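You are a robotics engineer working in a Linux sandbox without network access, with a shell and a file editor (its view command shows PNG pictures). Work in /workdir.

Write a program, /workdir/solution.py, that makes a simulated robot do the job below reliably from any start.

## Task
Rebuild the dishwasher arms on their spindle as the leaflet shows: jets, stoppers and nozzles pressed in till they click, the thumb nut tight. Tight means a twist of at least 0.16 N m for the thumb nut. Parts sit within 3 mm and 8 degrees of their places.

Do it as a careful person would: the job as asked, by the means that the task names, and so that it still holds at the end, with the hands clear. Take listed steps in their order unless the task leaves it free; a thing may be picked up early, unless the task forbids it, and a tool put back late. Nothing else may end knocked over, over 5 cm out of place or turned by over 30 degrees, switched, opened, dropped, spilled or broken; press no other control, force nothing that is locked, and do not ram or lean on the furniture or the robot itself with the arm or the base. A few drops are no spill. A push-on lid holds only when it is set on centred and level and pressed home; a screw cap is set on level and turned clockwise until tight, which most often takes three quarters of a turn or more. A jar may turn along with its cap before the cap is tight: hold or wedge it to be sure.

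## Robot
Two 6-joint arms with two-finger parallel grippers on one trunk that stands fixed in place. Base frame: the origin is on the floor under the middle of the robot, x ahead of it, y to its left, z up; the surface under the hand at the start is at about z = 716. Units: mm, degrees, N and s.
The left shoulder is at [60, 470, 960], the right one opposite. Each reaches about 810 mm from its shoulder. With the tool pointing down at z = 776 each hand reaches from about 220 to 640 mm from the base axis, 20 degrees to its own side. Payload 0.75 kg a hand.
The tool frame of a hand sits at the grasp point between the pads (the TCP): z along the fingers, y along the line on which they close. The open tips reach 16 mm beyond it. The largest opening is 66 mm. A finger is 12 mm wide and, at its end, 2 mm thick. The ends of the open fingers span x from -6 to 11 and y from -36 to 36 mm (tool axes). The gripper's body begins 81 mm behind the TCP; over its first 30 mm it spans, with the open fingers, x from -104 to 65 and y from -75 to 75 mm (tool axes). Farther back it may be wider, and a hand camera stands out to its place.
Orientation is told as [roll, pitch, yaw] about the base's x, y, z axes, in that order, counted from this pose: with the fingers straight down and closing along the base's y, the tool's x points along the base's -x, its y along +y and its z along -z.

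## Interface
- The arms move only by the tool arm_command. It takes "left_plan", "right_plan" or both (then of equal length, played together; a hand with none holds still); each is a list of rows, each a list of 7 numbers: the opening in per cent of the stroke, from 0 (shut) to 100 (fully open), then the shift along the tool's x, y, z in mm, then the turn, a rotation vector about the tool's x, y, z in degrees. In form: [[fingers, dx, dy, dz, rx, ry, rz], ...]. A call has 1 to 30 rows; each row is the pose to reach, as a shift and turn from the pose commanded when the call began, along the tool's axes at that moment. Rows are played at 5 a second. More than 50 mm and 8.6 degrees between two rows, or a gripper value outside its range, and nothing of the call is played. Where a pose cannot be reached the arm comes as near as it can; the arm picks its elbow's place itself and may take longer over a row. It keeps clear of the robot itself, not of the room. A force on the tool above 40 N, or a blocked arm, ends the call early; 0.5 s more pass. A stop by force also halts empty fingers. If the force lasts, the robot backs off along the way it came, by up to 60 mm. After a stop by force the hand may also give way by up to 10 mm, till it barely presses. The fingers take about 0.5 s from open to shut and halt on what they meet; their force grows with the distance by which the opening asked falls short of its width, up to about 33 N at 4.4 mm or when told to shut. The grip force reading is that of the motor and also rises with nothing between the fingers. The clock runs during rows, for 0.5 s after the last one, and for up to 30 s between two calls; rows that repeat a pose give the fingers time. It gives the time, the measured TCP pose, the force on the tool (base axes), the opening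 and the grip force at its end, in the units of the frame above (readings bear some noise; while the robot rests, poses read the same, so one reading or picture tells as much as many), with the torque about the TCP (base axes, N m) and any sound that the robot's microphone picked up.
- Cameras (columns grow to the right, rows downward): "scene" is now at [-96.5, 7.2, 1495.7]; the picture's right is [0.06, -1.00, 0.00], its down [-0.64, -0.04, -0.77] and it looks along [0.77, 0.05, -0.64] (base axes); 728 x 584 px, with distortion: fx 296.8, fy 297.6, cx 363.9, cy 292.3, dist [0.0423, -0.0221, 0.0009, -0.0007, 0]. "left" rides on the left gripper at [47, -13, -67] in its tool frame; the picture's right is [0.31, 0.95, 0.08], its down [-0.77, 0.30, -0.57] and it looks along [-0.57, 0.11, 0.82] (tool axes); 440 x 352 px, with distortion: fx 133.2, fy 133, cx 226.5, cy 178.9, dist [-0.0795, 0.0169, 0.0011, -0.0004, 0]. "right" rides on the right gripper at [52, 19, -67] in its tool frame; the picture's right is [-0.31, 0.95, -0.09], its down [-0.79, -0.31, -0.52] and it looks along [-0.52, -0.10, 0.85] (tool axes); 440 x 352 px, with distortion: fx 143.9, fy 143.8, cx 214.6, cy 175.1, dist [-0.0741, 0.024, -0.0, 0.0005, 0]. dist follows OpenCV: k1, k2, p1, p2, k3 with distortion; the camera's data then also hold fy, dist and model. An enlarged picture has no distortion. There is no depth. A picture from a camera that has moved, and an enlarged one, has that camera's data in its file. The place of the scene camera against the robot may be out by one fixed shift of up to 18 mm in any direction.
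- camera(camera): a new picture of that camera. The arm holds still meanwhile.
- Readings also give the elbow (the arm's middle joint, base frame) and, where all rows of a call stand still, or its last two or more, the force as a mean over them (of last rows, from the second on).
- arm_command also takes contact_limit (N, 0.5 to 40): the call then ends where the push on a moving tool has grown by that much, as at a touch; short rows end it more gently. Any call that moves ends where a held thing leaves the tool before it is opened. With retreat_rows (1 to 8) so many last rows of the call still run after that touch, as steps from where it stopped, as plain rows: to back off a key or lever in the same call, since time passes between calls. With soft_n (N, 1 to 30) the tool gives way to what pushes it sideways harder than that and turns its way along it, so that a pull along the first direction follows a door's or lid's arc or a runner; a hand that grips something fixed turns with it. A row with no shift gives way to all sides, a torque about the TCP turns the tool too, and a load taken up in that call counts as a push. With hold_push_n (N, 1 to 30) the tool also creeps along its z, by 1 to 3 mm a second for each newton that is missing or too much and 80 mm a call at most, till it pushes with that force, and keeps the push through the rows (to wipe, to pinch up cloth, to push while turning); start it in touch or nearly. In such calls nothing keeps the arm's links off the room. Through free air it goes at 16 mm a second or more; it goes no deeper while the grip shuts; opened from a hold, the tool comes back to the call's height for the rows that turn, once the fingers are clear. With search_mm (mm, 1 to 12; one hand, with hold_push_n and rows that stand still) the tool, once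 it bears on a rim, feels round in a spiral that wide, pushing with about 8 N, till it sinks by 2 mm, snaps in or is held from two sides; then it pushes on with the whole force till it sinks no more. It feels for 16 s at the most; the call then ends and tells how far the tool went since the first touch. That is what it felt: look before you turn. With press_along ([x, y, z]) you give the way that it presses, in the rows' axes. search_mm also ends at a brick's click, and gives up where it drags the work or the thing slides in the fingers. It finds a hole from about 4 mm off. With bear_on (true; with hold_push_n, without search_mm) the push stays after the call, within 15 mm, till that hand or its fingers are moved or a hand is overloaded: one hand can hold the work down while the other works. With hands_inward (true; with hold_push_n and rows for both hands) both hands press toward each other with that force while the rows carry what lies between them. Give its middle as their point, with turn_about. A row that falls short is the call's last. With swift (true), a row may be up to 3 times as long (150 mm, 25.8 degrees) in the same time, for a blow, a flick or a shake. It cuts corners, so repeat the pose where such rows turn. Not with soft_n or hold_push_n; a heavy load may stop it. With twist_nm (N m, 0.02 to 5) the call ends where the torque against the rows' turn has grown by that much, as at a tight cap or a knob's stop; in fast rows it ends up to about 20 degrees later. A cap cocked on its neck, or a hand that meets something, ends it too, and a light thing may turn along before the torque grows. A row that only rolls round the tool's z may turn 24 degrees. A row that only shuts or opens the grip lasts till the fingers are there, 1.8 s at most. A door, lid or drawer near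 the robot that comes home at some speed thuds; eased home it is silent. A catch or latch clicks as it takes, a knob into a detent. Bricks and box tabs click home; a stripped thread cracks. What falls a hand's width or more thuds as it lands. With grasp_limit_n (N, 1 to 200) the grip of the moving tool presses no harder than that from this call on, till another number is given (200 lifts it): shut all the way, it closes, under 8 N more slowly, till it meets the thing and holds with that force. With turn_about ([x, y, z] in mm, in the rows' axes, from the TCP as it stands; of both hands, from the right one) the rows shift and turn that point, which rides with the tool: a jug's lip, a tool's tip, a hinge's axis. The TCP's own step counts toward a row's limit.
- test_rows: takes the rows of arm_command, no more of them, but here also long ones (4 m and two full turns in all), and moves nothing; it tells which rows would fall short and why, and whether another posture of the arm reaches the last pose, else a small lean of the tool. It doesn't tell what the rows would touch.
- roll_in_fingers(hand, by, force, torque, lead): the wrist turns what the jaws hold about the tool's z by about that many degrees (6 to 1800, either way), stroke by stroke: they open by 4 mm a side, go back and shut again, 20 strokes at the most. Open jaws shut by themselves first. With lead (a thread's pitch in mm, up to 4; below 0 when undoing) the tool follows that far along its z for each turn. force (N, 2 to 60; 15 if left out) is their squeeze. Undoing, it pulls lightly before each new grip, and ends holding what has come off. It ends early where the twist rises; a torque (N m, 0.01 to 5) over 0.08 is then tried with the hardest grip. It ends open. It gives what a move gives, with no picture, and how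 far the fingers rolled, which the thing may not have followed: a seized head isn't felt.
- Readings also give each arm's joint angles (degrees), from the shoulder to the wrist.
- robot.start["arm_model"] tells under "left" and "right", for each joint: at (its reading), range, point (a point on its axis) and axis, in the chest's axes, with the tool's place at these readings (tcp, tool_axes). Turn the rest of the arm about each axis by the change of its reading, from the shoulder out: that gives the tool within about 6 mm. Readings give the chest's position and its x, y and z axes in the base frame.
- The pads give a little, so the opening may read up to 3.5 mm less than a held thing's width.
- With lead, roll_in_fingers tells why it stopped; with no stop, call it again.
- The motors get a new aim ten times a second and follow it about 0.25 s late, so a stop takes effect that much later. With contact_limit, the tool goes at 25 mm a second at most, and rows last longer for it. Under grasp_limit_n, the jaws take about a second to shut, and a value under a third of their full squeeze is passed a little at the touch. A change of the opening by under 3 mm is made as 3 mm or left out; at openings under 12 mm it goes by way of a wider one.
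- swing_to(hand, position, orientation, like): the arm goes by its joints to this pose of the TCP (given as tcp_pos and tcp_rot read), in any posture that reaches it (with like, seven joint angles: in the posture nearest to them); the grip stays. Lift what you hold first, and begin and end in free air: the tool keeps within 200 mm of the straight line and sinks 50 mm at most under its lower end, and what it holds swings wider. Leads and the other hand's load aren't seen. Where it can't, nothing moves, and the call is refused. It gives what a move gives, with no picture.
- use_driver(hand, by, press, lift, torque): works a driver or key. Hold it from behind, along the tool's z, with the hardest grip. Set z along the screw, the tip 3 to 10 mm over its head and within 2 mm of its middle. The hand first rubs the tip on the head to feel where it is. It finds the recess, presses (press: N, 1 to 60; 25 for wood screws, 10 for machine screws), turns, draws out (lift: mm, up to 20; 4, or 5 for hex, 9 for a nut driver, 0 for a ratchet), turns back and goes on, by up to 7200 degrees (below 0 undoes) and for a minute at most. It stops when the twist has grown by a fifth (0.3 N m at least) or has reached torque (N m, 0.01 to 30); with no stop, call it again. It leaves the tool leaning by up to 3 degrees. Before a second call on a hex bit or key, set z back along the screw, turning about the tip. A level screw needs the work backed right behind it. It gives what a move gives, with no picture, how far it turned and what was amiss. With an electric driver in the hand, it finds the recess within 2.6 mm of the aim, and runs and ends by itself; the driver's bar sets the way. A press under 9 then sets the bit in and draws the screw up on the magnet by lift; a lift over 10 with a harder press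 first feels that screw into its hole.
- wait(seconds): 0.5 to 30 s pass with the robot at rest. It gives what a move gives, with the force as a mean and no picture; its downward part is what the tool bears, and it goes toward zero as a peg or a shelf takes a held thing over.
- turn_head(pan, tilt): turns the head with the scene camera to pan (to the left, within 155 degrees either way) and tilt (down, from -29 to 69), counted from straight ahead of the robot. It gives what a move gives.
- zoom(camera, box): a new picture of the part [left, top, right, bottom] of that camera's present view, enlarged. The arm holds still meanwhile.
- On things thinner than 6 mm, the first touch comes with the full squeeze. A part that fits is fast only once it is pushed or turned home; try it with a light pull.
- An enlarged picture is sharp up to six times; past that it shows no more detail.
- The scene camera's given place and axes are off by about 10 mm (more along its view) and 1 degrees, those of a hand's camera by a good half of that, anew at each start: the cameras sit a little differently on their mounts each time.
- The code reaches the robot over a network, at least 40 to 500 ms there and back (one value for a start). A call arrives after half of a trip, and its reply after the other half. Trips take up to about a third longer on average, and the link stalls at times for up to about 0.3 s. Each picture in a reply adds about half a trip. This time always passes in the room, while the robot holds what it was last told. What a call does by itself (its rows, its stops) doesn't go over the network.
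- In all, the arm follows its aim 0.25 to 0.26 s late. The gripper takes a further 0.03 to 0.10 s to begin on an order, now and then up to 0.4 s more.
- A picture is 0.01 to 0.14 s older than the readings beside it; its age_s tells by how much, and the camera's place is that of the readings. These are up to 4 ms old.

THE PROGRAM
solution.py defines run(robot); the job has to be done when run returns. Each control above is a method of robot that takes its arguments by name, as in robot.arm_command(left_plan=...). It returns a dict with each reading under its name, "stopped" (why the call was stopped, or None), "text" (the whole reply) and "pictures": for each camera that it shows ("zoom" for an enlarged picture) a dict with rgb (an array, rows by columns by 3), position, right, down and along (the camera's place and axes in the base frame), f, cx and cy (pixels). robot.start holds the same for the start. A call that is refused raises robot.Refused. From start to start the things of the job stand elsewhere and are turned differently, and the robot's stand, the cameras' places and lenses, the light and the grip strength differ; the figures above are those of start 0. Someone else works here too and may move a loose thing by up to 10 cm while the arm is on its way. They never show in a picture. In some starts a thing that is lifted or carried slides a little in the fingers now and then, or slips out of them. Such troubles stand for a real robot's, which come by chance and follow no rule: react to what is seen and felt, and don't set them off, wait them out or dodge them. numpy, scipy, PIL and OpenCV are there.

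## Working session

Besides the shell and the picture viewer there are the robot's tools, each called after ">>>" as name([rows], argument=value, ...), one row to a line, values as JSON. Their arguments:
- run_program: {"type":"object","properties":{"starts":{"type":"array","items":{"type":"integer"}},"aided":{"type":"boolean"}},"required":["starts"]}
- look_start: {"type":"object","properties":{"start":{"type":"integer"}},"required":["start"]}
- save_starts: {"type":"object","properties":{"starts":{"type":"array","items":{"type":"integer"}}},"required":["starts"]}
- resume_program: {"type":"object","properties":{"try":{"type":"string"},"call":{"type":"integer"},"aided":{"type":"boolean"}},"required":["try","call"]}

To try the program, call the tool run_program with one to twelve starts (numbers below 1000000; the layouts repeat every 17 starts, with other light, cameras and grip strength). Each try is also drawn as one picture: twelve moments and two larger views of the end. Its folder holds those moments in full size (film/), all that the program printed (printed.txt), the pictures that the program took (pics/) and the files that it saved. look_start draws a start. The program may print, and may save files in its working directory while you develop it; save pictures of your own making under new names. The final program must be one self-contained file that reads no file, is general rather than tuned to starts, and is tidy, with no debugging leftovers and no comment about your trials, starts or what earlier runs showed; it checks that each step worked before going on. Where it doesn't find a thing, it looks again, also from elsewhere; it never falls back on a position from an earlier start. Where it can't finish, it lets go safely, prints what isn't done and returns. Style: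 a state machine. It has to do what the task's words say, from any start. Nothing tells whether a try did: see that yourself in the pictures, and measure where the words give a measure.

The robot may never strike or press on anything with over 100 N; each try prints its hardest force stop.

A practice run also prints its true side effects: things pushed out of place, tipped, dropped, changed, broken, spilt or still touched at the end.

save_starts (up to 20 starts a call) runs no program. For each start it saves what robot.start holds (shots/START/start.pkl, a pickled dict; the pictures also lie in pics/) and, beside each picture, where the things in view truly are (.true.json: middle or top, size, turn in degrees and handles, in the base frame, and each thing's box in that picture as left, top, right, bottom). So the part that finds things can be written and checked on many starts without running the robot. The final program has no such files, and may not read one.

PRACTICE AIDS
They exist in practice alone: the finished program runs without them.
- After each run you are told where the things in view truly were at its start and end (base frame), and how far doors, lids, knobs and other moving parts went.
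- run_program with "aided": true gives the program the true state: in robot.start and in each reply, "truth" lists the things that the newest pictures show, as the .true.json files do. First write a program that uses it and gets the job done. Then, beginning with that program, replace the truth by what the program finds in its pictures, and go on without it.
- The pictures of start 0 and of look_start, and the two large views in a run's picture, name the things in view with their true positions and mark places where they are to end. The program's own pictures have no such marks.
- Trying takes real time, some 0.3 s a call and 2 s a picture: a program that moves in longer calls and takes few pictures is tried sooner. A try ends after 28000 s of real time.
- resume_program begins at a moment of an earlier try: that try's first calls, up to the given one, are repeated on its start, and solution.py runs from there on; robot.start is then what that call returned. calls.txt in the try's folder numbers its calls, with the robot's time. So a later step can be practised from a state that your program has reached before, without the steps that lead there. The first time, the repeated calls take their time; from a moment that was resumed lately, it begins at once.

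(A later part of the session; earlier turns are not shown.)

```bash
cd /workdir; cat src/k_job.py
```

```text
# ---------------------------------------------------------------- the job

SHAFT_TOP, STUD_TOP = 105, 113
RELAY_COST, DRAWING_COST = 4, 29        # a plan that costs more may be worth a detour
ALIGNED, ASKEW = .7 * DEG, 20 * DEG     # how far the arms may be turned at the end, and before
TIPPING = {WASH_ARM: 2.5 * DEG, RINSE_ARM: 4.5 * DEG}     # on the spindle, under a push
LOOKOUTS = np.array(list(itertools.product((280, 460, 640), (-520, -330, -140, 50, 240), [0])))
MOST_TROUBLES, MOST_VISITS = 12, 45     # for one part


class State(Enum):
    PREPARE = auto()        # getting ready
    CALIBRATE = auto()
    CHOOSE = auto()         # getting the next part
    DRAW_NEAR = auto()
    FETCH = auto()
    PASS_ON = auto()
    CLEAR_RACK = auto()     # drawing plugs that sit tight in their rack
    SHIFT_RACK = auto()
    STEADY_RACK = auto()
    LEAVE_RACK = auto()
    RETURN_RACK = auto()
    THREAD = auto()         # fitting the part
    INSERT = auto()
    PRESS = auto()
    POKE = auto()
    ALIGN = auto()
    SCREW = auto()
    TIGHTEN = auto()
    RECOVER = auto()        # after a trouble
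    BACK_OFF = auto()
    FREE_HANDS = auto()
    SEARCH = auto()
    PEER = auto()
    INSPECT = auto()
    FINISH = auto()         # the end
    DONE = auto()


class Job:
    """The state machine. Each state is a method that gives the next state; any trouble leads to RECOVER."""

    def __init__(self, robot):
        self.robot = robot
        self.bench = bench = Bench(robot)
        self.hands = self.puller, self.helper = Hand(bench, 'right'), Hand(bench, 'left')
        self.seats = [Seat(WASHER, bench.spindle, (0, 0, 35)),
                      Seat(WASH_ARM, bench.spindle, (0, 0, 41)),
                      *[Seat(JET, bench.wash_arm, (x, 0, 10)) for x in JET_HOLES],
                      *[Seat(STOPPER, bench.wash_arm, (x, 0, 10)) for x in STOPPER_HOLES],
                      Seat(BUSH, bench.spindle, (0, 0, 67)),
                      Seat(RINSE_ARM, bench.spindle, (0, 0, 83)),
                      *[Seat(NOZZLE, bench.rinse_arm, (x, 0, 6)) for x in NOZZLE_HOLES],
                      Seat(NUT, bench.spindle, (0, 0, 103))]
        self.fitted = {}        # seat: thing
        self.tight = set()      # (rack, kind of plug) that don't part by themselves
        self.homes = {}         # rack that was shifted: its first pose, and the web between its stoppers' holes
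        self.visits = Counter()     # of each state, since the last part was fitted
        self.twists = []
        self.seat = self.thing = self.origin = self.plan = self.failed = self.trouble = None
        self.state = State.PREPARE

    def run(self):
        while self.state is not State.DONE:
            self.visits[self.state] += 1
            try:
                self.state = getattr(self, self.state.name.lower())()
            except (Trouble, self.robot.Refused) as trouble:
                self.failed, self.trouble, self.state = self.state, str(trouble), State.RECOVER
            if self.visits[self.state] > MOST_VISITS:
                self.state = State.FINISH

    def open_seats(self):
        """The empty seats of the leaflet's present step."""
        seats = [seat for seat in self.seats if seat not in self.fitted]
        return [seat for seat in seats if seat.kind is seats[0].kind]

    def loose(self, kind):
        return [thing for thing in self.bench.all_of(kind) if thing not in self.fitted.values()]

    def idle(self):
        return [hand for hand in self.hands if not hand.anchor]

    def prepare(self):
        """Takes the hands out of the view and finds the things."""
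        for hand in self.hands:
            hand.swing(hand.home)
        self.bench.aim_head()
        self.bench.survey()
        return State.CALIBRATE

    def calibrate(self):
        """Has each hand learn its errors from a few looks at the nearest rack."""
        spots, relief = [rack.pose()[:3, 3] for rack in self.bench.all_of(RACK)], Relief(self.bench)
        for hand in self.hands if spots else ():
            spot = min(spots, key=lambda spot: length(spot - hand.shoulder()))
            hand.doubt()
            for height, lean, swing, opening in (130, 10, 0, 60), (100, 0, 0, 50), (70, 20, 35, 35), (60, 0, -35, 45):
                hand.opening = opening
                pose = pinching(spot + UP * height, hand.outward(spot) + swing * DEG, lean * DEG)
                pose = shifted(pose, turn(UP * hand.outward(spot))[:, 0] * (60 - height))
                if relief.crowding(pose, gripper_skin(STROKE)) == 0:
                    travel(hand, pose)
                    view = hand.view()
                    view.absorb(list(hand.fingers.values()))
                    view.lock_on(self.bench.known())
            park(hand)
        return State.CHOOSE

    def choose(self):
        """Picks the next seat in the leaflet's order, a part for it and a way to get it there."""
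        seats = self.open_seats()
        kind = seats[0].kind if seats else None
        if any(thing.doubts for thing in self.bench.known()):
            return State.INSPECT
        if self.homes and kind not in PLUGS and self.visits[State.RETURN_RACK] < 3:
            return State.RETURN_RACK
        if kind in (NUT, None):
            for hand in self.hands:
                park(hand)
            self.bench.check_arms()
        loose = self.loose(kind)
        stuck = [thing for thing in loose if (thing.parent, kind) in self.tight]
        skewed = self.skewed(ALIGNED if kind in (NUT, None) else ASKEW) and self.visits[State.ALIGN] < 12
        if self.helper.anchor and (skewed or not stuck):
            return State.LEAVE_RACK
        if skewed:
            return State.ALIGN
        if not seats:
            return State.FINISH
        if not loose or not self.bench.spindle.found:
            self.trouble = f'no {(SPINDLE if loose else kind).name} is in sight'
            return State.PEER if self.visits[State.SEARCH] else State.FREE_HANDS
        for seat, thing in itertools.product(seats, loose):
            if thing.parent is seat.holder and abs(thing.local[0, 3] - seat.place[0]) < 5:      # it is in there already
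                self.seat, self.thing = seat, thing
                return State.POKE if kind in PLUGS else State.TIGHTEN if kind is NUT else self.tick_off()
        self.seat = min(seats, key=lambda seat: apply(seat.holder.pose(), seat.place)[1])
        self.thing = min(stuck or loose, key=lambda thing: thing.pose()[1, 3])
        if stuck and not self.helper.anchor:
            return State.CLEAR_RACK
        return self.plan_carry()

    def plan_carry(self):
        """Plans to take the part to its seat or, where that is awkward, to a spot from which it is easy."""
        kind, relief, failures = self.thing.kind, Relief(self.bench, self.thing), self.visits[State.RECOVER]
        self.origin = start = self.thing.pose()
        hands, spot = self.idle(), frame(relief.free_spot(*(hand.shoulder() for hand in self.hands)))
        goals = spun(kind, self.seat.holder.pose() @ frame(self.seat.place))
        fitting = axial_grips if kind is NUT else grips
        if start[2, 2] < .9:
            self.plan, self.seat = righting(hands, kind, start, spot[:3, 3], relief), None
        else:
            self.plan = best_plan(hands, kind, start, varied(fitting(kind, start), failures), goals, relief)
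        log('PLAN', kind.name, self.seat.place if self.seat else (0, 0), round(self.plan.cost, 1), self.plan.hand and (self.plan.hand.name, round(lean_of(start @ self.plan.hold) / DEG)))
        if self.seat and self.plan.cost > RELAY_COST and kind not in ARMS:
            first = best_plan(hands, kind, start, varied(grips(kind, start), failures), spun(kind, spot), relief)
            second = best_plan(self.hands, kind, spot, fitting(kind, spot), goals, relief)
            if first.cost + second.cost + RELAY_COST < self.plan.cost:
                self.plan, self.seat = first, None
                log('RELAY', round(first.cost, 1), round(second.cost, 1), first.hand.name, round(lean_of(start @ first.hold) / DEG), spot[:2, 3])
        if self.plan.cost > DRAWING_COST and kind in ARMS and self.visits[State.DRAW_NEAR] < 4:
            drawing = drawing_near(hands, kind, start, goals, relief)
            log('PLAN draw', round(drawing.cost, 1), drawing.hand and (drawing.goal - start)[:2, 3])
            if drawing.cost < self.plan.cost:
                self.plan = drawing
                return State.DRAW_NEAR
        if not self.plan.hand:
            raise Trouble(f'there is no way to grip the {kind.name}')
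        return State.FETCH

    def draw_near(self):
        """Slides a spray arm that lies far out to where its hub is within reach."""
        shove(self.plan.hand, self.thing, self.plan.hold, steps_along(self.thing.pose(), self.plan.goal))
        return State.CHOOSE

    def delivery(self):
        """The state that deals with the held part."""
        if not self.seat:
            return State.PASS_ON
        return State.INSERT if self.seat.kind in PLUGS else State.SCREW if self.seat.kind is NUT else State.THREAD

    def fetch(self):
        """Picks the part up. A plug that brings its rack along is set down again."""
        hand, thing, rack, seat = self.plan.hand, self.thing, self.thing.parent, self.thing.local
        park(hand.other())
        pick(hand, thing, self.plan.hold)
        if rack:
            if self.helper.anchor:
                self.helper.move(self.helper.pose(), push=20)
            if not (creeps_free if self.helper.anchor else comes_free)(hand, rack, seat):
                self.tight.add((rack, thing.kind))
                self.set_rack_down(hand, rack, seat)
                return State.CHOOSE
            rack.level(spread(1, 0, 0, 1))
        rise(hand, 25)
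        return self.delivery()

    def set_rack_down(self, hand, rack, seat):
        plug = hand.held
        pose = plug.pose() @ inverse(seat)
        rack.put(None, flat(*pose[:2, 3], 0, yaw_of(pose)), spread(4, 0, 0, 4))
        hand.reset_trim()
        sink(hand, rack.pose() @ seat, 4)
        insist(release(hand, rack, seat, spread(.5, 1, 1)))

    def plugs_in(self, rack, kind):
        return [thing for thing in self.bench.all_of(kind) if thing.parent is rack]

    def plan_aside(self, plugs):
        """Plans to stand one of the plugs from a rack on the bench, out of the way. Tells whether there is one."""
        for plug in plugs:
            relief, start = Relief(self.bench, plug), plug.pose()
            goals = [goal for siding in SIDINGS for goal in spun(plug.kind, frame(relief.free_spot(siding)))]
            self.plan = best_plan(self.hands, plug.kind, start, grips(plug.kind, start), goals, relief)
            log('RES clear', plug.kind.name, round(self.plan.cost, 1), self.plan.hand and self.plan.goal[:2, 3])
            if self.plan.hand and (plug.parent, plug.kind) not in self.tight:
                self.thing, self.seat = plug, None
                return True
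        return False

    def clear_rack(self):
        """Gets a rack ready to be steadied by one stopper. Its loose plugs are stood aside, lest they be shaken out."""
        rack = self.thing.parent
        relief, plugs = Relief(self.bench, rack), self.plugs_in(rack, self.thing.kind)
        if self.plan_aside(self.plugs_in(rack, NOZZLE)):
            return State.FETCH
        if station_cost(self.puller, self.helper, rack, rack.pose(), plugs, relief) == np.inf:
            return State.SHIFT_RACK
        anchor = steadying(self.helper, rack, rack.pose(), relief)[1]
        spare = [stopper for stopper in self.plugs_in(rack, STOPPER) if stopper is not anchor]
        return State.FETCH if self.plan_aside(spare) else State.STEADY_RACK

    def steady_rack(self):
        """Has one hand keep a rack down by a stopper, so that the other can draw the tight plugs."""
        rack, helper = self.thing.parent, self.helper
        _, anchor, hold = steadying(helper, rack, rack.pose(), Relief(self.bench, rack))
        park(self.puller)
        grasp(helper, anchor, hold)
        helper.anchor = anchor
        helper.move(helper.pose(), push=20)
        rack.unsettle(2)
        sight(helper, rack)
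        return State.CHOOSE

    def shift_rack(self):
        """Takes a rack by a tight plug to where both hands get at it."""
        plug, rack, seat = self.thing, self.thing.parent, self.thing.local
        relief, around = Relief(self.bench, rack), Relief(self.bench, plug)
        choices = [(weakness, [grip]) for weakness, alike in grips(plug.kind, plug.pose()) for grip in alike]
        plans = (best_plan(self.hands, plug.kind, plug.pose(), choices, [station @ seat], around)
                 for station in stations(self.puller, self.helper, rack, self.plugs_in(rack, plug.kind), relief))
        plan = next((plan for plan in plans if plan.hand), None)
        if not plan:
            raise Trouble('there is no room to work on the rack')
        web = np.mean([stopper.local[:3, 3] for stopper in self.plugs_in(rack, STOPPER)], 0) * AHEAD
        self.homes.setdefault(rack, (rack.pose(), web))
        park(plan.hand.other())
        pick(plan.hand, plug, plan.hold)
        way = ways(rack.pose(), plan.goal @ inverse(seat), relief)[0]
        rise(plan.hand, 4)
        slide(plan.hand, way, seat @ inverse(plug.offset()), 5)
        self.set_rack_down(plan.hand, rack, seat)
        return State.CHOOSE

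    def leave_rack(self):
        """Lets go of the stopper by which a rack was steadied."""
        park(self.puller)
        let_go(self.helper)
        rise(self.helper, 25)
        park(self.helper)
        return State.CHOOSE

    def pass_on(self):
        """Sets the part down on a free spot."""
        hand, thing = self.plan.hand, self.thing
        with suppress(Lost):
            bring(hand, lambda: self.plan.goal, 0)
        sink(hand, self.plan.goal, 2)
        place = thing.kind.resting(LEVEL @ thing.kind.spot(thing.pose()), self.plan.goal[:3, :3])
        insist(release(hand, None, place, spread(2, 0, 0, 4)))
        return State.CHOOSE

    def seated(self):
        """The part's pose on its holder when it is in its seat."""
        return flat(*self.seat.place, yaw_of(inverse(self.seat.holder.pose()) @ self.plan.goal))

    def tick_off(self):
        self.fitted[self.seat] = self.thing
        self.visits.clear()
        return State.CHOOSE

    def thread(self):
        """Lowers the part over the spindle."""
        hand, spindle, local = self.plan.hand, self.seat.holder, self.seated()
        bring(hand, lambda: spindle.pose() @ local, STUD_TOP - 3 - local[2, 3])
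        centre(hand, lambda: spindle.pose() @ local, SHAFT_TOP + 2.3 - local[2, 3])
        rub_in(hand, spindle.pose() @ local, SHAFT_TOP - local[2, 3])
        if all(sink(hand, spindle.pose() @ local, push) > 3 for push in (8, 15)):
            raise Trouble(f'the {self.thing.kind.name} is stuck on the spindle')
        insist(release(hand, spindle, local, spread(.5, .5, .3, 3)))
        return self.tick_off()

    def tipping(self):
        """How the arm gives way on the spindle when the seat is pushed down."""
        return turn(LEFT * np.sign(self.seat.place[0]) * TIPPING[self.seat.holder.kind])

    def tilted(self):
        """The plug's pose in its seat, leaning as the arm will."""
        return self.seat.holder.pose() @ frame(self.seat.place, self.tipping() @ self.seated()[:3, :3])

    def insert(self):
        """Sets the plug into its hole."""
        bring(self.plan.hand, self.tilted, STEM, self.seat.holder)
        centre(self.plan.hand, self.tilted, STEM)
        return State.PRESS

    def push_home(self, target, point):
        """Pushes the plug ever harder with a point of the tool, till it clicks. Gives how far it stands out."""
        hand, plug, arm = self.plan.hand, self.thing, self.seat.holder
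        level, across, out = arm.offset(), arm.pose()[:3, 1], STEM
        arm.put(arm.parent, level @ frame(axes=self.tipping()), spread(.5, 1, 1, 2))
        hand.heard = ''
        for pushes in (4, 5, 8, 12), (16, 20, 24, 28, 31):
            for push in itertools.takewhile(lambda _: not hand.heard, pushes):
                target = shifted(target, UP * (apply(hand.pose(), point) - apply(target, point)))
                hand.lower(target, point, np.outer(across, across) / 2, push=push)
            arm.loosen(spread(0, 0, .7, 1))
            plug.loosen(spread(.3, 1.5, 1))
            sight(hand)
            out = clearance(plug, arm, frame(self.seat.place))
            log('   push', push, hand.force, apply(inverse(arm.pose() @ frame(self.seat.place)), plug.pose()[:3, 3]).round(1), (arm.pose()[2, :2] / DEG).round(1), (plug.pose()[2, :2] / DEG).round(1))
            if hand.heard or out > STEM - 2:
                break
        arm.level(spread(.3, .2, .3, 2))
        log('RES pressed', push, round(out, 1), hand.heard)
        return 0 if hand.heard else out

    def press(self):
        """Pushes the held plug home. One that is in its hole but doesn't click is left for the fingertips."""
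        hand, plug = self.plan.hand, self.thing
        out = self.push_home(self.tilted() @ inverse(plug.offset()), plug.offset()[:3, 3])
        if out > STEM - 2:
            raise Trouble(f'the {plug.kind.name} does not enter its hole')
        release(hand, self.seat.holder, shifted(self.seated(), UP * max(out, 0)), spread(.3, .5, .5))
        return self.tick_off() if hand.heard else State.POKE

    def poke(self):
        """Pushes a plug that stands in its hole home with the shut fingers."""
        plug = self.thing
        holds = [pinching(UP * plug.kind.height, bearing, lean * DEG) @ frame(PINCH - TIP)
                 for bearing in BEARINGS for lean in (10, 20, 30, 40)]
        _, hand, hold, _ = self.plan = easiest(self.idle(), [plug.pose()], holds, 0, Relief(self.bench, plug))
        park(hand.other())
        hand.opening = 0
        approach(hand, lambda: plug.pose() @ hold, TIP, plug)
        out = self.push_home(plug.pose() @ hold, TIP)
        rise(hand, 40)
        sight(hand, plug)
        if out > 1:
            raise Trouble(f'the {plug.kind.name} does not click')
        return self.tick_off()

    def screw(self):
        """Sets the nut on its stud and starts it on the thread, which a light pull proves."""
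        hand, nut, spindle = self.plan.hand, self.thing, self.seat.holder
        yaw = yaw_of(wound_back(hand, self.plan.goal @ inverse(nut.offset())) @ nut.offset())

        def on_stud():
            return flat(*apply(spindle.pose(), UP * STUD_TOP), yaw)

        bring(hand, on_stud, 3)
        centre(hand, on_stud, 4)
        sink(hand, on_stud(), 2)
        with suppress(Halted):
            twirl(hand, self.twists, push=4)
        rise(hand, 10)
        nut.unsettle(3)
        sight(hand, nut)
        log('RES nut pulled', round(nut.pose()[2, 3], 1), hand.force)
        if nut.pose()[2, 3] > STUD_TOP + 4:
            raise Trouble('the thumb nut does not take the thread')
        release(hand, spindle, frame(UP * STUD_TOP), spread(.5, 2, 1))
        return State.TIGHTEN

    def tighten(self):
        """Gives the nut another stroke, or as much of one as makes it tight."""
        hand, nut, spindle = self.plan.hand, self.thing, self.seat.holder
        height = nut.offset()[2, 3]
        pick(hand, nut, inverse(nut.pose()) @ wound_back(hand, axial_grip(NUT, shifted(nut.pose(), UP), 0)))
        twist = twirl(hand, self.twists, push=3 * (height > STUD_TOP - 2))
        release(hand, spindle, frame(UP * (height - PITCH * HALF_STROKE / np.pi)), spread(.5, 1, 1))
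        log('RES nut at', nut.offset()[:3, 3])
        if twist < TIGHT or nut.offset()[2, 3] > SHAFT_TOP + 3.5:
            return State.TIGHTEN
        return self.tick_off()

    def return_rack(self):
        """Slides an emptied rack back toward where it stood, with the fingers in the stoppers' holes."""
        rack, (home, web) = next(iter(self.homes.items()))
        holds = [pinching(web + UP * pinch_height(RACK.grip[0], lean * DEG), bearing, lean * DEG)
                 for bearing in (0, np.pi) for lean in (0, 15)]
        hand, hold, way = homeward(self.hands, rack.pose(), home, holds, Relief(self.bench, rack))
        shove(hand, rack, hold, way)
        miss = gap(rack.pose(), home)
        log('RES rack back', (miss / MM_AND_DEGREES).round(1))
        if length(miss[:3]) < 33 and length(miss[3:]) < 12 * DEG:
            del self.homes[rack]
        return State.CHOOSE

    def skewed(self, limit):
        """The spray arms that are turned from the spindle's plate by more than the limit, and how far."""
        arms = [arm for arm in (self.bench.wash_arm, self.bench.rinse_arm) if arm in self.fitted.values()]
        skews = {arm: wrapped(yaw_of(arm.offset()), np.pi) for arm in arms}
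        return {arm: skew for arm, skew in skews.items() if abs(skew) > limit}

    def align(self):
        """Sweeps an arm's end toward its place and shuts the fingers there, which brings it to their middle."""
        arm, skew = max(self.skewed(0).items(), key=lambda item: abs(item[1]))
        log('RES skew', arm.kind.name, round(skew / DEG, 1))
        end, half, top = arm.kind.solids[0].high
        play, sweep = (np.clip(skew, -most, most) for most in ((STROKE / 2 - half - 5) / end, 25 * DEG))
        grips_on_ends = [pinching((side * (end - 7), 0, top - 5), bearing, lean * DEG)
                         for side in (-1, 1) for bearing in (0, np.pi) for lean in (0, 25)]
        start, goal = arm.pose(), arm.pose() @ flat(0, 0, 0, play - sweep)
        choices = [(0, [start @ flat(0, 0, 0, -play) @ grip]) for grip in grips_on_ends]
        _, hand, hold, _ = best_plan(self.hands, arm.kind, start, choices, [goal], Relief(self.bench, arm))
        if not hand:
            raise Trouble(f'the {arm.kind.name} cannot be turned')
        park(hand.other())
        surround(hand, arm, hold, STROKE, start[2, 3] + top)
        start = arm.pose()
        for angle in np.linspace(0, play - sweep, int(np.ceil(abs(play - sweep) / (3 * DEG))) + 1)[1:]:
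            hand.lower(start @ flat(0, 0, 0, angle) @ hold, PINCH, .6, by_wrist=False)
        hand.shut(hard=False)
        hand.open_to(STROKE)
        arm.put(arm.parent, arm.offset() @ flat(0, 0, 0, -sweep), spread(.3, .2, .3, 3))
        rise(hand, 40)
        insist(sight(hand, arm))
        return State.CHOOSE

    def recover(self):
        """Takes stock after a step has failed."""
        for hand in self.hands:
            hand.wait(.5)
            hand.goal = hand.chain.angles(hand.aim)
        for arm in self.bench.wash_arm, self.bench.rinse_arm:
            if arm.parent is self.bench.spindle:
                arm.level(spread(.3, .2, .3, 4))
        carrying = any(hand.grips() for hand in self.hands)
        if carrying and self.failed in (State.THREAD, State.INSERT, State.PRESS, State.SCREW):
            return State.BACK_OFF
        return State.FREE_HANDS

    def back_off(self):
        """Lifts the part clear to try again. Every third time, or if it has slid, it is set down for a new grip."""
        hand, thing, kind = self.plan.hand, self.thing, self.thing.kind
        clear = STUD_TOP if self.seat.holder is self.bench.spindle else self.seat.holder.pose()[2, 3] + 20
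        rise(hand, max(clear - thing.pose()[2, 3], 0) + 20)
        thing.unsettle(3)
        slid = sight(hand, thing) or length((self.plan.hold @ thing.offset())[:3, 3]) > 8
        if slid or self.visits[State.BACK_OFF] % 3 == 0:
            self.seat = None
        relief = Relief(self.bench, thing)
        spot = relief.free_spot(*(hand.shoulder() for hand in self.hands))
        places = [self.origin] if kind in ARMS else [frame(spot), kind.resting(spot + UP * 3, thing.pose()[:3, :3])]
        holds, opening = [inverse(thing.offset())], kind.width + SPARE_OPENING
        for seat, place in [(self.seat, self.plan.goal)] * bool(self.seat) + [(None, place) for place in places]:
            with suppress(Trouble):
                self.plan, self.seat = easiest([hand], spun(kind, place), holds, opening, relief), seat
                return self.delivery()
        raise Trouble(f'the {kind.name} sits askew in the fingers')

    def free_hands(self):
        """Takes the hands out of the way; one that steadies a rack goes last."""
        for hand in sorted(self.hands, key=lambda hand: bool(hand.anchor)):
            withdraw(hand)
        return State.SEARCH if self.visits[State.RECOVER] < MOST_TROUBLES else State.FINISH

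    def search(self):
        """Looks the bench over. Every third time, the hands learn their errors anew."""
        self.bench.survey(self.open_seats())
        return State.CHOOSE if self.visits[State.SEARCH] % 3 else State.CALIBRATE

    def peer(self):
        """Looks for what is missing with a hand's camera, each time farther from where it was last."""
        last = next(thing for thing in self.bench.things if not thing.found).pose()[:3, 3]
        spots, count = sorted(LOOKOUTS, key=lambda spot: length(spot - last)), self.visits[State.PEER] - 1
        view = peer_at(self.hands, spots[count % len(spots)], 130, (0, 20, 40) if count < len(spots) else (25, 40))
        self.bench.find([view], self.open_seats())
        return State.CHOOSE

    def inspect(self):
        """Makes sure how a fallen part lies, with a hand's camera and the scene camera together."""
        bench = self.bench
        thing = next(thing for thing in bench.known() if thing.doubts)
        spot, others, thing.doubts = thing.kind.spot(thing.pose()), thing.doubts, []
        far = bench.view_of(spot + thing.kind.corners)
        views = [far] * int(far.absorb([thing]).get(thing, 0) >= MATCH)
        thing.found = False
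        views.append(peer_at(self.hands, spot, 70, (0, 20, 40)))
        thing = bench.choose(bench.ways_to_lie(thing.kind, [spot, *others]), views, FAIR_MATCH)
        log('RES inspected', thing and (thing.kind.name, thing.pose()[:3, 3], thing.pose()[:3, 2]))
        return State.CHOOSE

    def finish(self):
        """Takes the hands clear and tells what is left to do."""
        for hand in self.hands:
            with suppress(Trouble, self.robot.Refused):
                withdraw(hand)
        unfitted = Counter(seat.kind.name for seat in self.seats if seat not in self.fitted)
        undone = [f'{count} x {name} not fitted' for name, count in unfitted.items()]
        undone += [f'the {arm.kind.name} is not in line' for arm in self.skewed(2 * ALIGNED)]
        undone += ['a rack is not back in its place'] * len(self.homes)
        if undone:
            print(f'Not done: {", ".join(undone)}. Last trouble: {self.trouble}.')
        else:
            print('The spray arms are rebuilt.')
        return State.DONE


def run(robot):
    Job(robot).run()
```

```bash
cd /workdir; cat src/g_bench.py; cat src/f_chart.py
```

```text
# ---------------------------------------------------------------- where things are

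BENCH_HEIGHT = 720
DARK_SEAM = .3      # of the light on either side
TILES = list(itertools.product((350, 650), (-470, -110, 250)))
TILE_CORNERS = np.array([(x, y, 0) for x in (-160, 160) for y in (-190, 190)])


class Trouble(Exception):
    """A step didn't work out."""


class Halted(Trouble):
    """An arm stopped on force, which its own friction can bring about."""


class Lost(Trouble):
    """A thing doesn't show where it is believed to be."""


class Bench:
    """Keeps track of the things on the bench."""

    def __init__(self, robot):
        self.robot, self.belief = robot, Belief()
        self.base = Link(self.belief, None, frame(-UP * BENCH_HEIGHT), spread(25, 10, .2, 1.5))
        self.camera = Link(self.belief, self.base, frame(), spread(14, 14, 1.2, 1.2))
        self.things, self.hands, self.fingers = [], [], []
        self.spindle, self.wash_arm, self.rinse_arm = map(self.add, (SPINDLE, WASH_ARM, RINSE_ARM))
        self.large = [self.spindle, self.add(RACK), self.add(RACK), self.wash_arm, self.rinse_arm]
        self.small = [self.add(kind) for kind in [WASHER, BUSH, NUT, NUT] + [JET] * 6 + [STOPPER] * 2 + [NOZZLE] * 4]
        self.scene = None
        self.clutter = np.zeros(CHART.shape[:2])        # the heights of all that is not known
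        self.foreign = np.zeros(CHART.shape[:2], bool)  # where there is what surely doesn't belong to the job
        self.cap = np.zeros(CHART.shape[:2], bool)      # where the brass cap is

    def add(self, kind):
        self.things.append(Thing(self.belief, kind))
        return self.things[-1]

    def known(self):
        return [thing for thing in self.things if thing.found]

    def riders(self, thing):
        """The thing and all that is on it."""
        return [thing] + [other for other in self.known() if other is not thing and other.rides_on(thing)]

    def all_of(self, kind):
        return [thing for thing in self.known() if thing.kind is kind]

    def deck(self):
        return apply(self.base.pose(), DECK)

    def aim_head(self, pan=-12, tilt=52):
        self.robot.turn_head(pan=pan, tilt=tilt)
        self.scene = self.robot.camera(camera='scene')['pictures']['scene']
        self.camera.local = camera_pose(self.scene)
        self.camera.loosen(spread(2, 2, .2, .2))

    def view_of(self, points):
        """An enlarged picture from the scene camera that takes in the points."""
        seen = apply(inverse(self.camera.pose()), points)
        pixels = seen[:, :2] / seen[:, 2:] * self.scene['f'] + (self.scene['cx'], self.scene['cy'])
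        size = np.array(self.scene['rgb'].shape[1::-1])
        half = size / 2 * np.clip((np.ptp(pixels, axis=0) / size).max(), 1 / 6, .9)
        picture = enlarged(self.robot, 'scene', size, (pixels.min(0) + pixels.max(0)) / 2, half)
        return View(picture, self.camera, self.things)

    def survey(self, seats=()):
        """Checks the known things with the scene camera, and looks for the others, also in these seats."""
        views = [self.view_of(TILE_CORNERS + (x, y, 0)) for x, y in TILES]
        self.verify(views)
        if self.spindle.found:
            self.check_arms(seats)
        self.find(views, seats)
        self.clutter = Chart(views, self.deck(), 0).clutter(self.known())
        if self.known() == self.things:
            self.foreign = self.clutter > 0

    def find(self, views, seats):
        for thing in self.large:
            if not thing.found:
                self.find_large(thing, views)
        self.find_small(views, seats)
        self.sort_brass()
        self.find_fallen(views)

    def check_arms(self, seats=()):
        """Sees how the arms are turned on the spindle, and whether one that was lost is in its seat."""
        view = self.view_of(self.spindle.pose()[:3, 3] + UP * 70 + ring(200, 50)[0] * 200)
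        for arm in self.wash_arm, self.rinse_arm:
            places = [seat.place for seat in seats if seat.kind is arm.kind and not arm.found]
            if arm.parent:
                arm.unsettle(5)
                places = [arm.local[:3, 3]] * int(view.absorb(self.riders(self.spindle)).get(arm, 0) < MATCH)
            self.choose([(arm, self.spindle, flat(*place, yaw * DEG), spread(.5, 1, .5, 3))
                         for place in places for yaw in range(0, 360, 6)], [view], MATCH)

    def verify(self, views):
        """Forgets the loose things that no longer show at their places."""
        loose = [thing for thing in self.known() if not thing.rides_on(self.spindle)]
        for thing in loose:
            if not thing.parent:
                thing.loosen(spread(2, 0, 0, 1.5))
        scores = [view.absorb(self.known()) for view in views]
        for thing in loose:
            thing.found = max(seen.get(thing, 0) for seen in scores) >= MATCH and (thing.parent or thing).found

    def choose(self, options, views, least):
        """Puts a thing at the best of the options (thing, parent, pose, deviations), if that one matches."""
        def ranked(thing):
            return sorted(views, key=lambda view: -view.project(thing.pose()[:3, 3])[1])

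        def score(thing, *place):
            before = thing.parent, thing.local, self.belief.mean.copy(), self.belief.cov.copy()
            thing.put(*place)
            best_views = {view.camera: view for view in ranked(thing)[::-1]}
            shares = [share for view in best_views.values()
                      for share in view.match(self.riders(thing))[0].values() or [HIDDEN]]
            thing.parent, thing.local, self.belief.mean, self.belief.cov = before
            return np.mean(shares)

        scores = [score(*option) for option in options]
        if max(scores, default=0) < least:
            return None
        thing, *place = options[np.argmax(scores)]
        thing.put(*place)
        thing.found = True
        for view in ranked(thing):
            view.absorb(self.riders(thing))
        return thing

    def sort_brass(self):
        """Tells the thumb nut from a cap like it: the nut stands on a narrower foot, which casts a dark seam."""
        def seam(thing):
            middle = thing.pose()[:3, 3]
            view = self.view_of(middle + NUT.corners)
            toward = heading(self.camera.pose()[:3, 3] - middle)
            rim = [middle + turn(UP * (toward + angle))[:, 0] * NUT.width / 2 for angle in np.linspace(-.8, .8, 25)]
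            pixels = view.project(rim + np.linspace(8, -6, 40)[:, None, None] * UP)[0]
            red = cv2.blur(cv2.remap(view.light[..., 0], pixels.astype(np.float32), None, cv2.INTER_LINEAR), (5, 2))
            log('RES seam', middle[:2].round(), round(np.median(red.min(0) / np.minimum(red[:6].mean(0), red[-6:].mean(0))), 2))
            return np.median(red.min(0) / np.minimum(red[:6].mean(0), red[-6:].mean(0)))

        if sum(thing.kind is NUT for thing in self.things) > 1:
            seams = {thing: seam(thing) for thing in self.all_of(NUT) if not thing.parent}
            if len(seams) > 1 or max(seams.values(), default=0) > DARK_SEAM:
                cap = max(seams, key=seams.get)
                self.cap = widened(patch(apply(cap.pose(), NUT.corners)), 20) > 0
                self.things.remove(cap)
                self.small.remove(cap)

    def find_large(self, thing, views):
        chart = Chart(views, self.deck())
        poses = chart.likely_poses(thing.kind, chart.shadow(other for other in self.large[1:] if other.found))
        self.choose([(thing, None, pose, spread(15, 0, 0, 2)) for pose in poses], views, MATCH)
        if not thing.found and thing.kind in ARMS:      # it may rest on something
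            self.choose([(thing, None, pose, spread(15, 8, 4, 3)) for pose in poses], views, MATCH)

    def missing(self, kind):
        return [thing for thing in self.small if thing.kind is kind and not thing.found][:1]

    def blobs(self, chart, kind, least=70):
        known = chart.shadow(thing for thing in self.small if thing.found)
        return chart.blobs(kind.paint, (widened(known, 4) > 0) | self.foreign | self.cap, least)

    def find_small(self, views, seats):
        """Looks for small parts that stand in a seat or, as the loose ones do at first, on the bench."""
        chart = Chart(views, self.deck())
        in_racks = [Seat(kind, rack, place) for kind in PLUGS for rack in self.all_of(RACK) for place in RACK_SEATS]
        for kind, holder, place in [*in_racks, *seats]:
            top, play = apply(holder.pose(), place) + UP * kind.height, spread(.7, .2 if holder.kind is RACK else 4, 1)
            for thing in self.missing(kind):
                if any(length(top - chart.along_sight(blob, top[2])) < 14 for blob in self.blobs(chart, kind)):
                    self.choose([(thing, holder, frame(place), play)], views, MATCH)
        for kind in WASHER, BUSH, NUT, NUT:
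            self.choose([(thing, None, flat(*chart.along_sight(blob, kind.height / 2)[:2]), spread(5))
                         for thing in self.missing(kind) for blob in self.blobs(chart, kind)], views, GOOD_MATCH)

    def spots_under(self, chart, blob, height):
        """Where a part may rest that shows as this blob and has its middle so high: on the bench or a flat thing."""
        slabs = [(thing.pose(), thing.kind.solids[0].high) for thing in self.large if thing.found]
        for level in {0, *(pose[2, 3] + corner[2] for pose, corner in slabs)}:
            spot = chart.along_sight(blob, level + height) - UP * height
            if level == max([pose[2, 3] + corner[2] for pose, corner in slabs if pose[2, 3] < level + 20
                             and (np.abs(apply(inverse(pose), spot)) < corner)[:2].all()], default=0):
                yield spot

    def ways_to_lie(self, kind, spots):
        """Options for a missing part of this kind, or of one that looks like it."""
        return [(thing, None, pose, spread(4, .7, 1.5, 12)) for spot in spots for alike in LOOK_ALIKE if kind in alike
                for other in alike for thing in self.missing(other) for pose in other.ways_to_rest(spot)]

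    def find_fallen(self, views):
        """Looks for small parts in any way that they may lie. One view leaves that in doubt."""
        chart = Chart(views, self.deck())
        for kind in [thing.kind for thing in self.small if not thing.found]:
            spots = [spot for blob in self.blobs(chart, kind, .45 * kind.width ** 2)
                     for spot in self.spots_under(chart, blob, 10)]
            thing = self.choose(self.ways_to_lie(kind, spots), views, FAIR_MATCH)
            if thing:
                thing.doubts = [spot for spot in spots if length(spot - thing.pose()[:3, 3]) < 40]
                log('RES fallen', thing.kind.name, thing.pose()[:3, 3], thing.pose()[:3, 2])


# ---------------------------------------------------------------- the bench from above

CHART_LOW, CHART_HIGH, CELL = np.array([140, -650]), np.array([860, 460]), 2     # a wall lies beyond its right edge
CHART = np.dstack(np.meshgrid(*map(np.arange, CHART_LOW, CHART_HIGH, (CELL, CELL)), 0.0))


def cells(points):
    """Index into a chart for each point."""
    spots = np.clip((points[..., :2] - CHART_LOW) / CELL + .5, 0, np.array(CHART.shape[1::-1]) - 1).astype(int)
    return spots[..., 1], spots[..., 0]


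def patch(points):
    """The cells of a chart that lie within the hull of the points."""
    corners = cv2.convexHull(((points[:, :2] - CHART_LOW) / CELL * 16).astype(np.int32))
    return cv2.fillConvexPoly(np.zeros(CHART.shape[:2], np.uint8), corners, 1, shift=4) > 0


def widened(chart, margin):
    size = 2 * round(margin / CELL) + 1
    return cv2.dilate(chart.astype(np.float32), cv2.getStructuringElement(cv2.MORPH_ELLIPSE, (size, size)))


class Chart:
    """The views from one place, laid onto a level plane at some height over the bench top."""

    def __init__(self, views, deck, level=16):
        self.eye, self.level = views[0].camera.pose()[:3, 3], level
        self.rgb, inside = np.zeros(CHART.shape, np.float32), np.zeros(CHART.shape[:2])
        for view in views:
            pixels, depth = view.project(CHART + UP * self.level)
            picture = cv2.remap(cv2.blur(view.rgb, (3, 3)), pixels.astype(np.float32), None, cv2.INTER_LINEAR)
            self.rgb[depth > inside] = picture[depth > inside]
            inside = np.maximum(inside, depth)
        near = np.linalg.norm(CHART - self.eye, axis=2) < 1.5 * views[0].focal
        self.seen = near & (inside > 0) & ~patch(self.along_sight(deck + 12 * AHEAD, level))
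        tint = self.tint()
        red, green, blue = tint.transpose(2, 0, 1)
        self.covered = self.seen & ((np.abs(tint.mean(2) + .1) > .5) | (np.ptp(tint, axis=2) > .28))
        golden = (green - blue > .5) & (red - green > .15)
        self.painted = {BLUE: (blue - red > .7) & (blue - green > .45), RED: (red - green > 1.2) & (red - blue > 1),
                        YELLOW: golden, BRASS: golden, BLACK: (green < -.7) & (np.abs(red - blue - .25) < .7)}

    def tint(self):
        """The logarithm of each cell's colour over that of the bare bench."""
        light = np.log((self.rgb / 255) ** 2.2 + .004)
        light -= np.median(light[self.seen], 0)
        x, y = ((CHART[..., :2] - CHART_LOW) / (CHART_HIGH - CHART_LOW) * 2 - 1).transpose(2, 0, 1)
        terms = np.dstack([x ** i * y ** j for i in range(5) for j in range(5 - i)])
        tint = light
        for limit in (.5, .35, .25, .2, .2):
            bare = self.seen & (np.abs(tint).max(2) < limit)
            known = terms[bare]
            tint = light - terms @ np.linalg.solve(known.T @ known + 40 * np.eye(15), known.T @ light[bare])
        return tint

    def along_sight(self, points, z):
        """Where the lines of sight through the points have the height z."""
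        return self.eye + (points - self.eye) * (z - self.eye[2]) / (points[..., 2:] - self.eye[2])

    def shadow(self, things):
        """The cells in which the things show."""
        shadow = np.zeros(CHART.shape[:2], bool)
        for thing in things:
            for solid in thing.kind.bodies:
                shadow |= patch(self.along_sight(apply(thing.pose(), solid.corners), self.level))
        return shadow

    def clutter(self, things):
        """The heights of all else on the bench: small things are taken to be low, large ones to slope like leaflets."""
        other = self.covered & (widened(self.shadow(things), 8) == 0)
        other = ndimage.binary_fill_holes(ndimage.binary_opening(other, iterations=2))
        labels = ndimage.label(other)[0]
        large = other & (np.bincount(labels.ravel())[labels] * CELL ** 2 > 3000)
        columns = np.arange(large.shape[1])
        behind_foot = columns - np.maximum.accumulate(np.where(large, 0, columns), axis=1)
        return np.where(large, np.minimum(10 + 1.8 * CELL * behind_foot, 280), 22 * other)

    def blobs(self, paint, skip, least):
        """The middles of the spots of this paint that are of a small part's size, with at least this area."""
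        spots = (self.painted[paint] & self.seen & ~skip).astype(np.uint8)
        for operation in (cv2.MORPH_CLOSE, cv2.MORPH_OPEN):
            spots = cv2.morphologyEx(spots, operation, np.ones((3, 3)))
        _, _, stats, middles = cv2.connectedComponentsWithStats(spots)
        return [np.r_[CHART_LOW + middle * CELL, self.level] for (_, _, wide, high, area), middle in zip(stats, middles)
                if area * CELL ** 2 > least and max(wide, high) * CELL < 70]

    def likely_poses(self, kind, skip, count=3):
        """The poses at which the rim and the holes of a large thing lie best on edges."""
        top = kind.solids[0].high[2]
        runs = [run for solid in kind.solids if solid.paint == kind.paint for run in solid.outline(UP * 1000, 3)]
        points, outward = (np.vstack([run[column] for run in runs]) for column in (0, 2))
        half = int(np.linalg.norm(points[:, :2], axis=1).max() / CELL) + 2
        edges = [np.ascontiguousarray(slope[..., kind.paint]) for slope in slopes(self.rgb, 1)]
        scores, yaws = np.zeros((2,) + CHART.shape[:2])
        for yaw in np.linspace(-np.pi, 0, half, endpoint=False):
            x, y, _ = np.round(points @ turn(UP * yaw).T / CELL).astype(int).T + half
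            kernels = np.zeros((2, 2 * half + 1, 2 * half + 1), np.float32)
            kernels[:, y, x] = turn(UP * yaw)[:2] @ outward.T
            score = sum(cv2.filter2D(edge, -1, kernel, borderType=cv2.BORDER_CONSTANT)
                        for edge, kernel in zip(edges, kernels))
            yaws[score > scores] = yaw
            scores = np.maximum(scores, score)
        scores[skip] = 0
        poses = []
        for _ in range(count):
            best = np.unravel_index(scores.argmax(), scores.shape)
            poses.append(flat(*self.along_sight(CHART[best] + UP * self.level, top)[:2], yaw=yaws[best]))
            scores[np.linalg.norm(CHART - CHART[best], axis=2) < 20] = 0
        return poses
```

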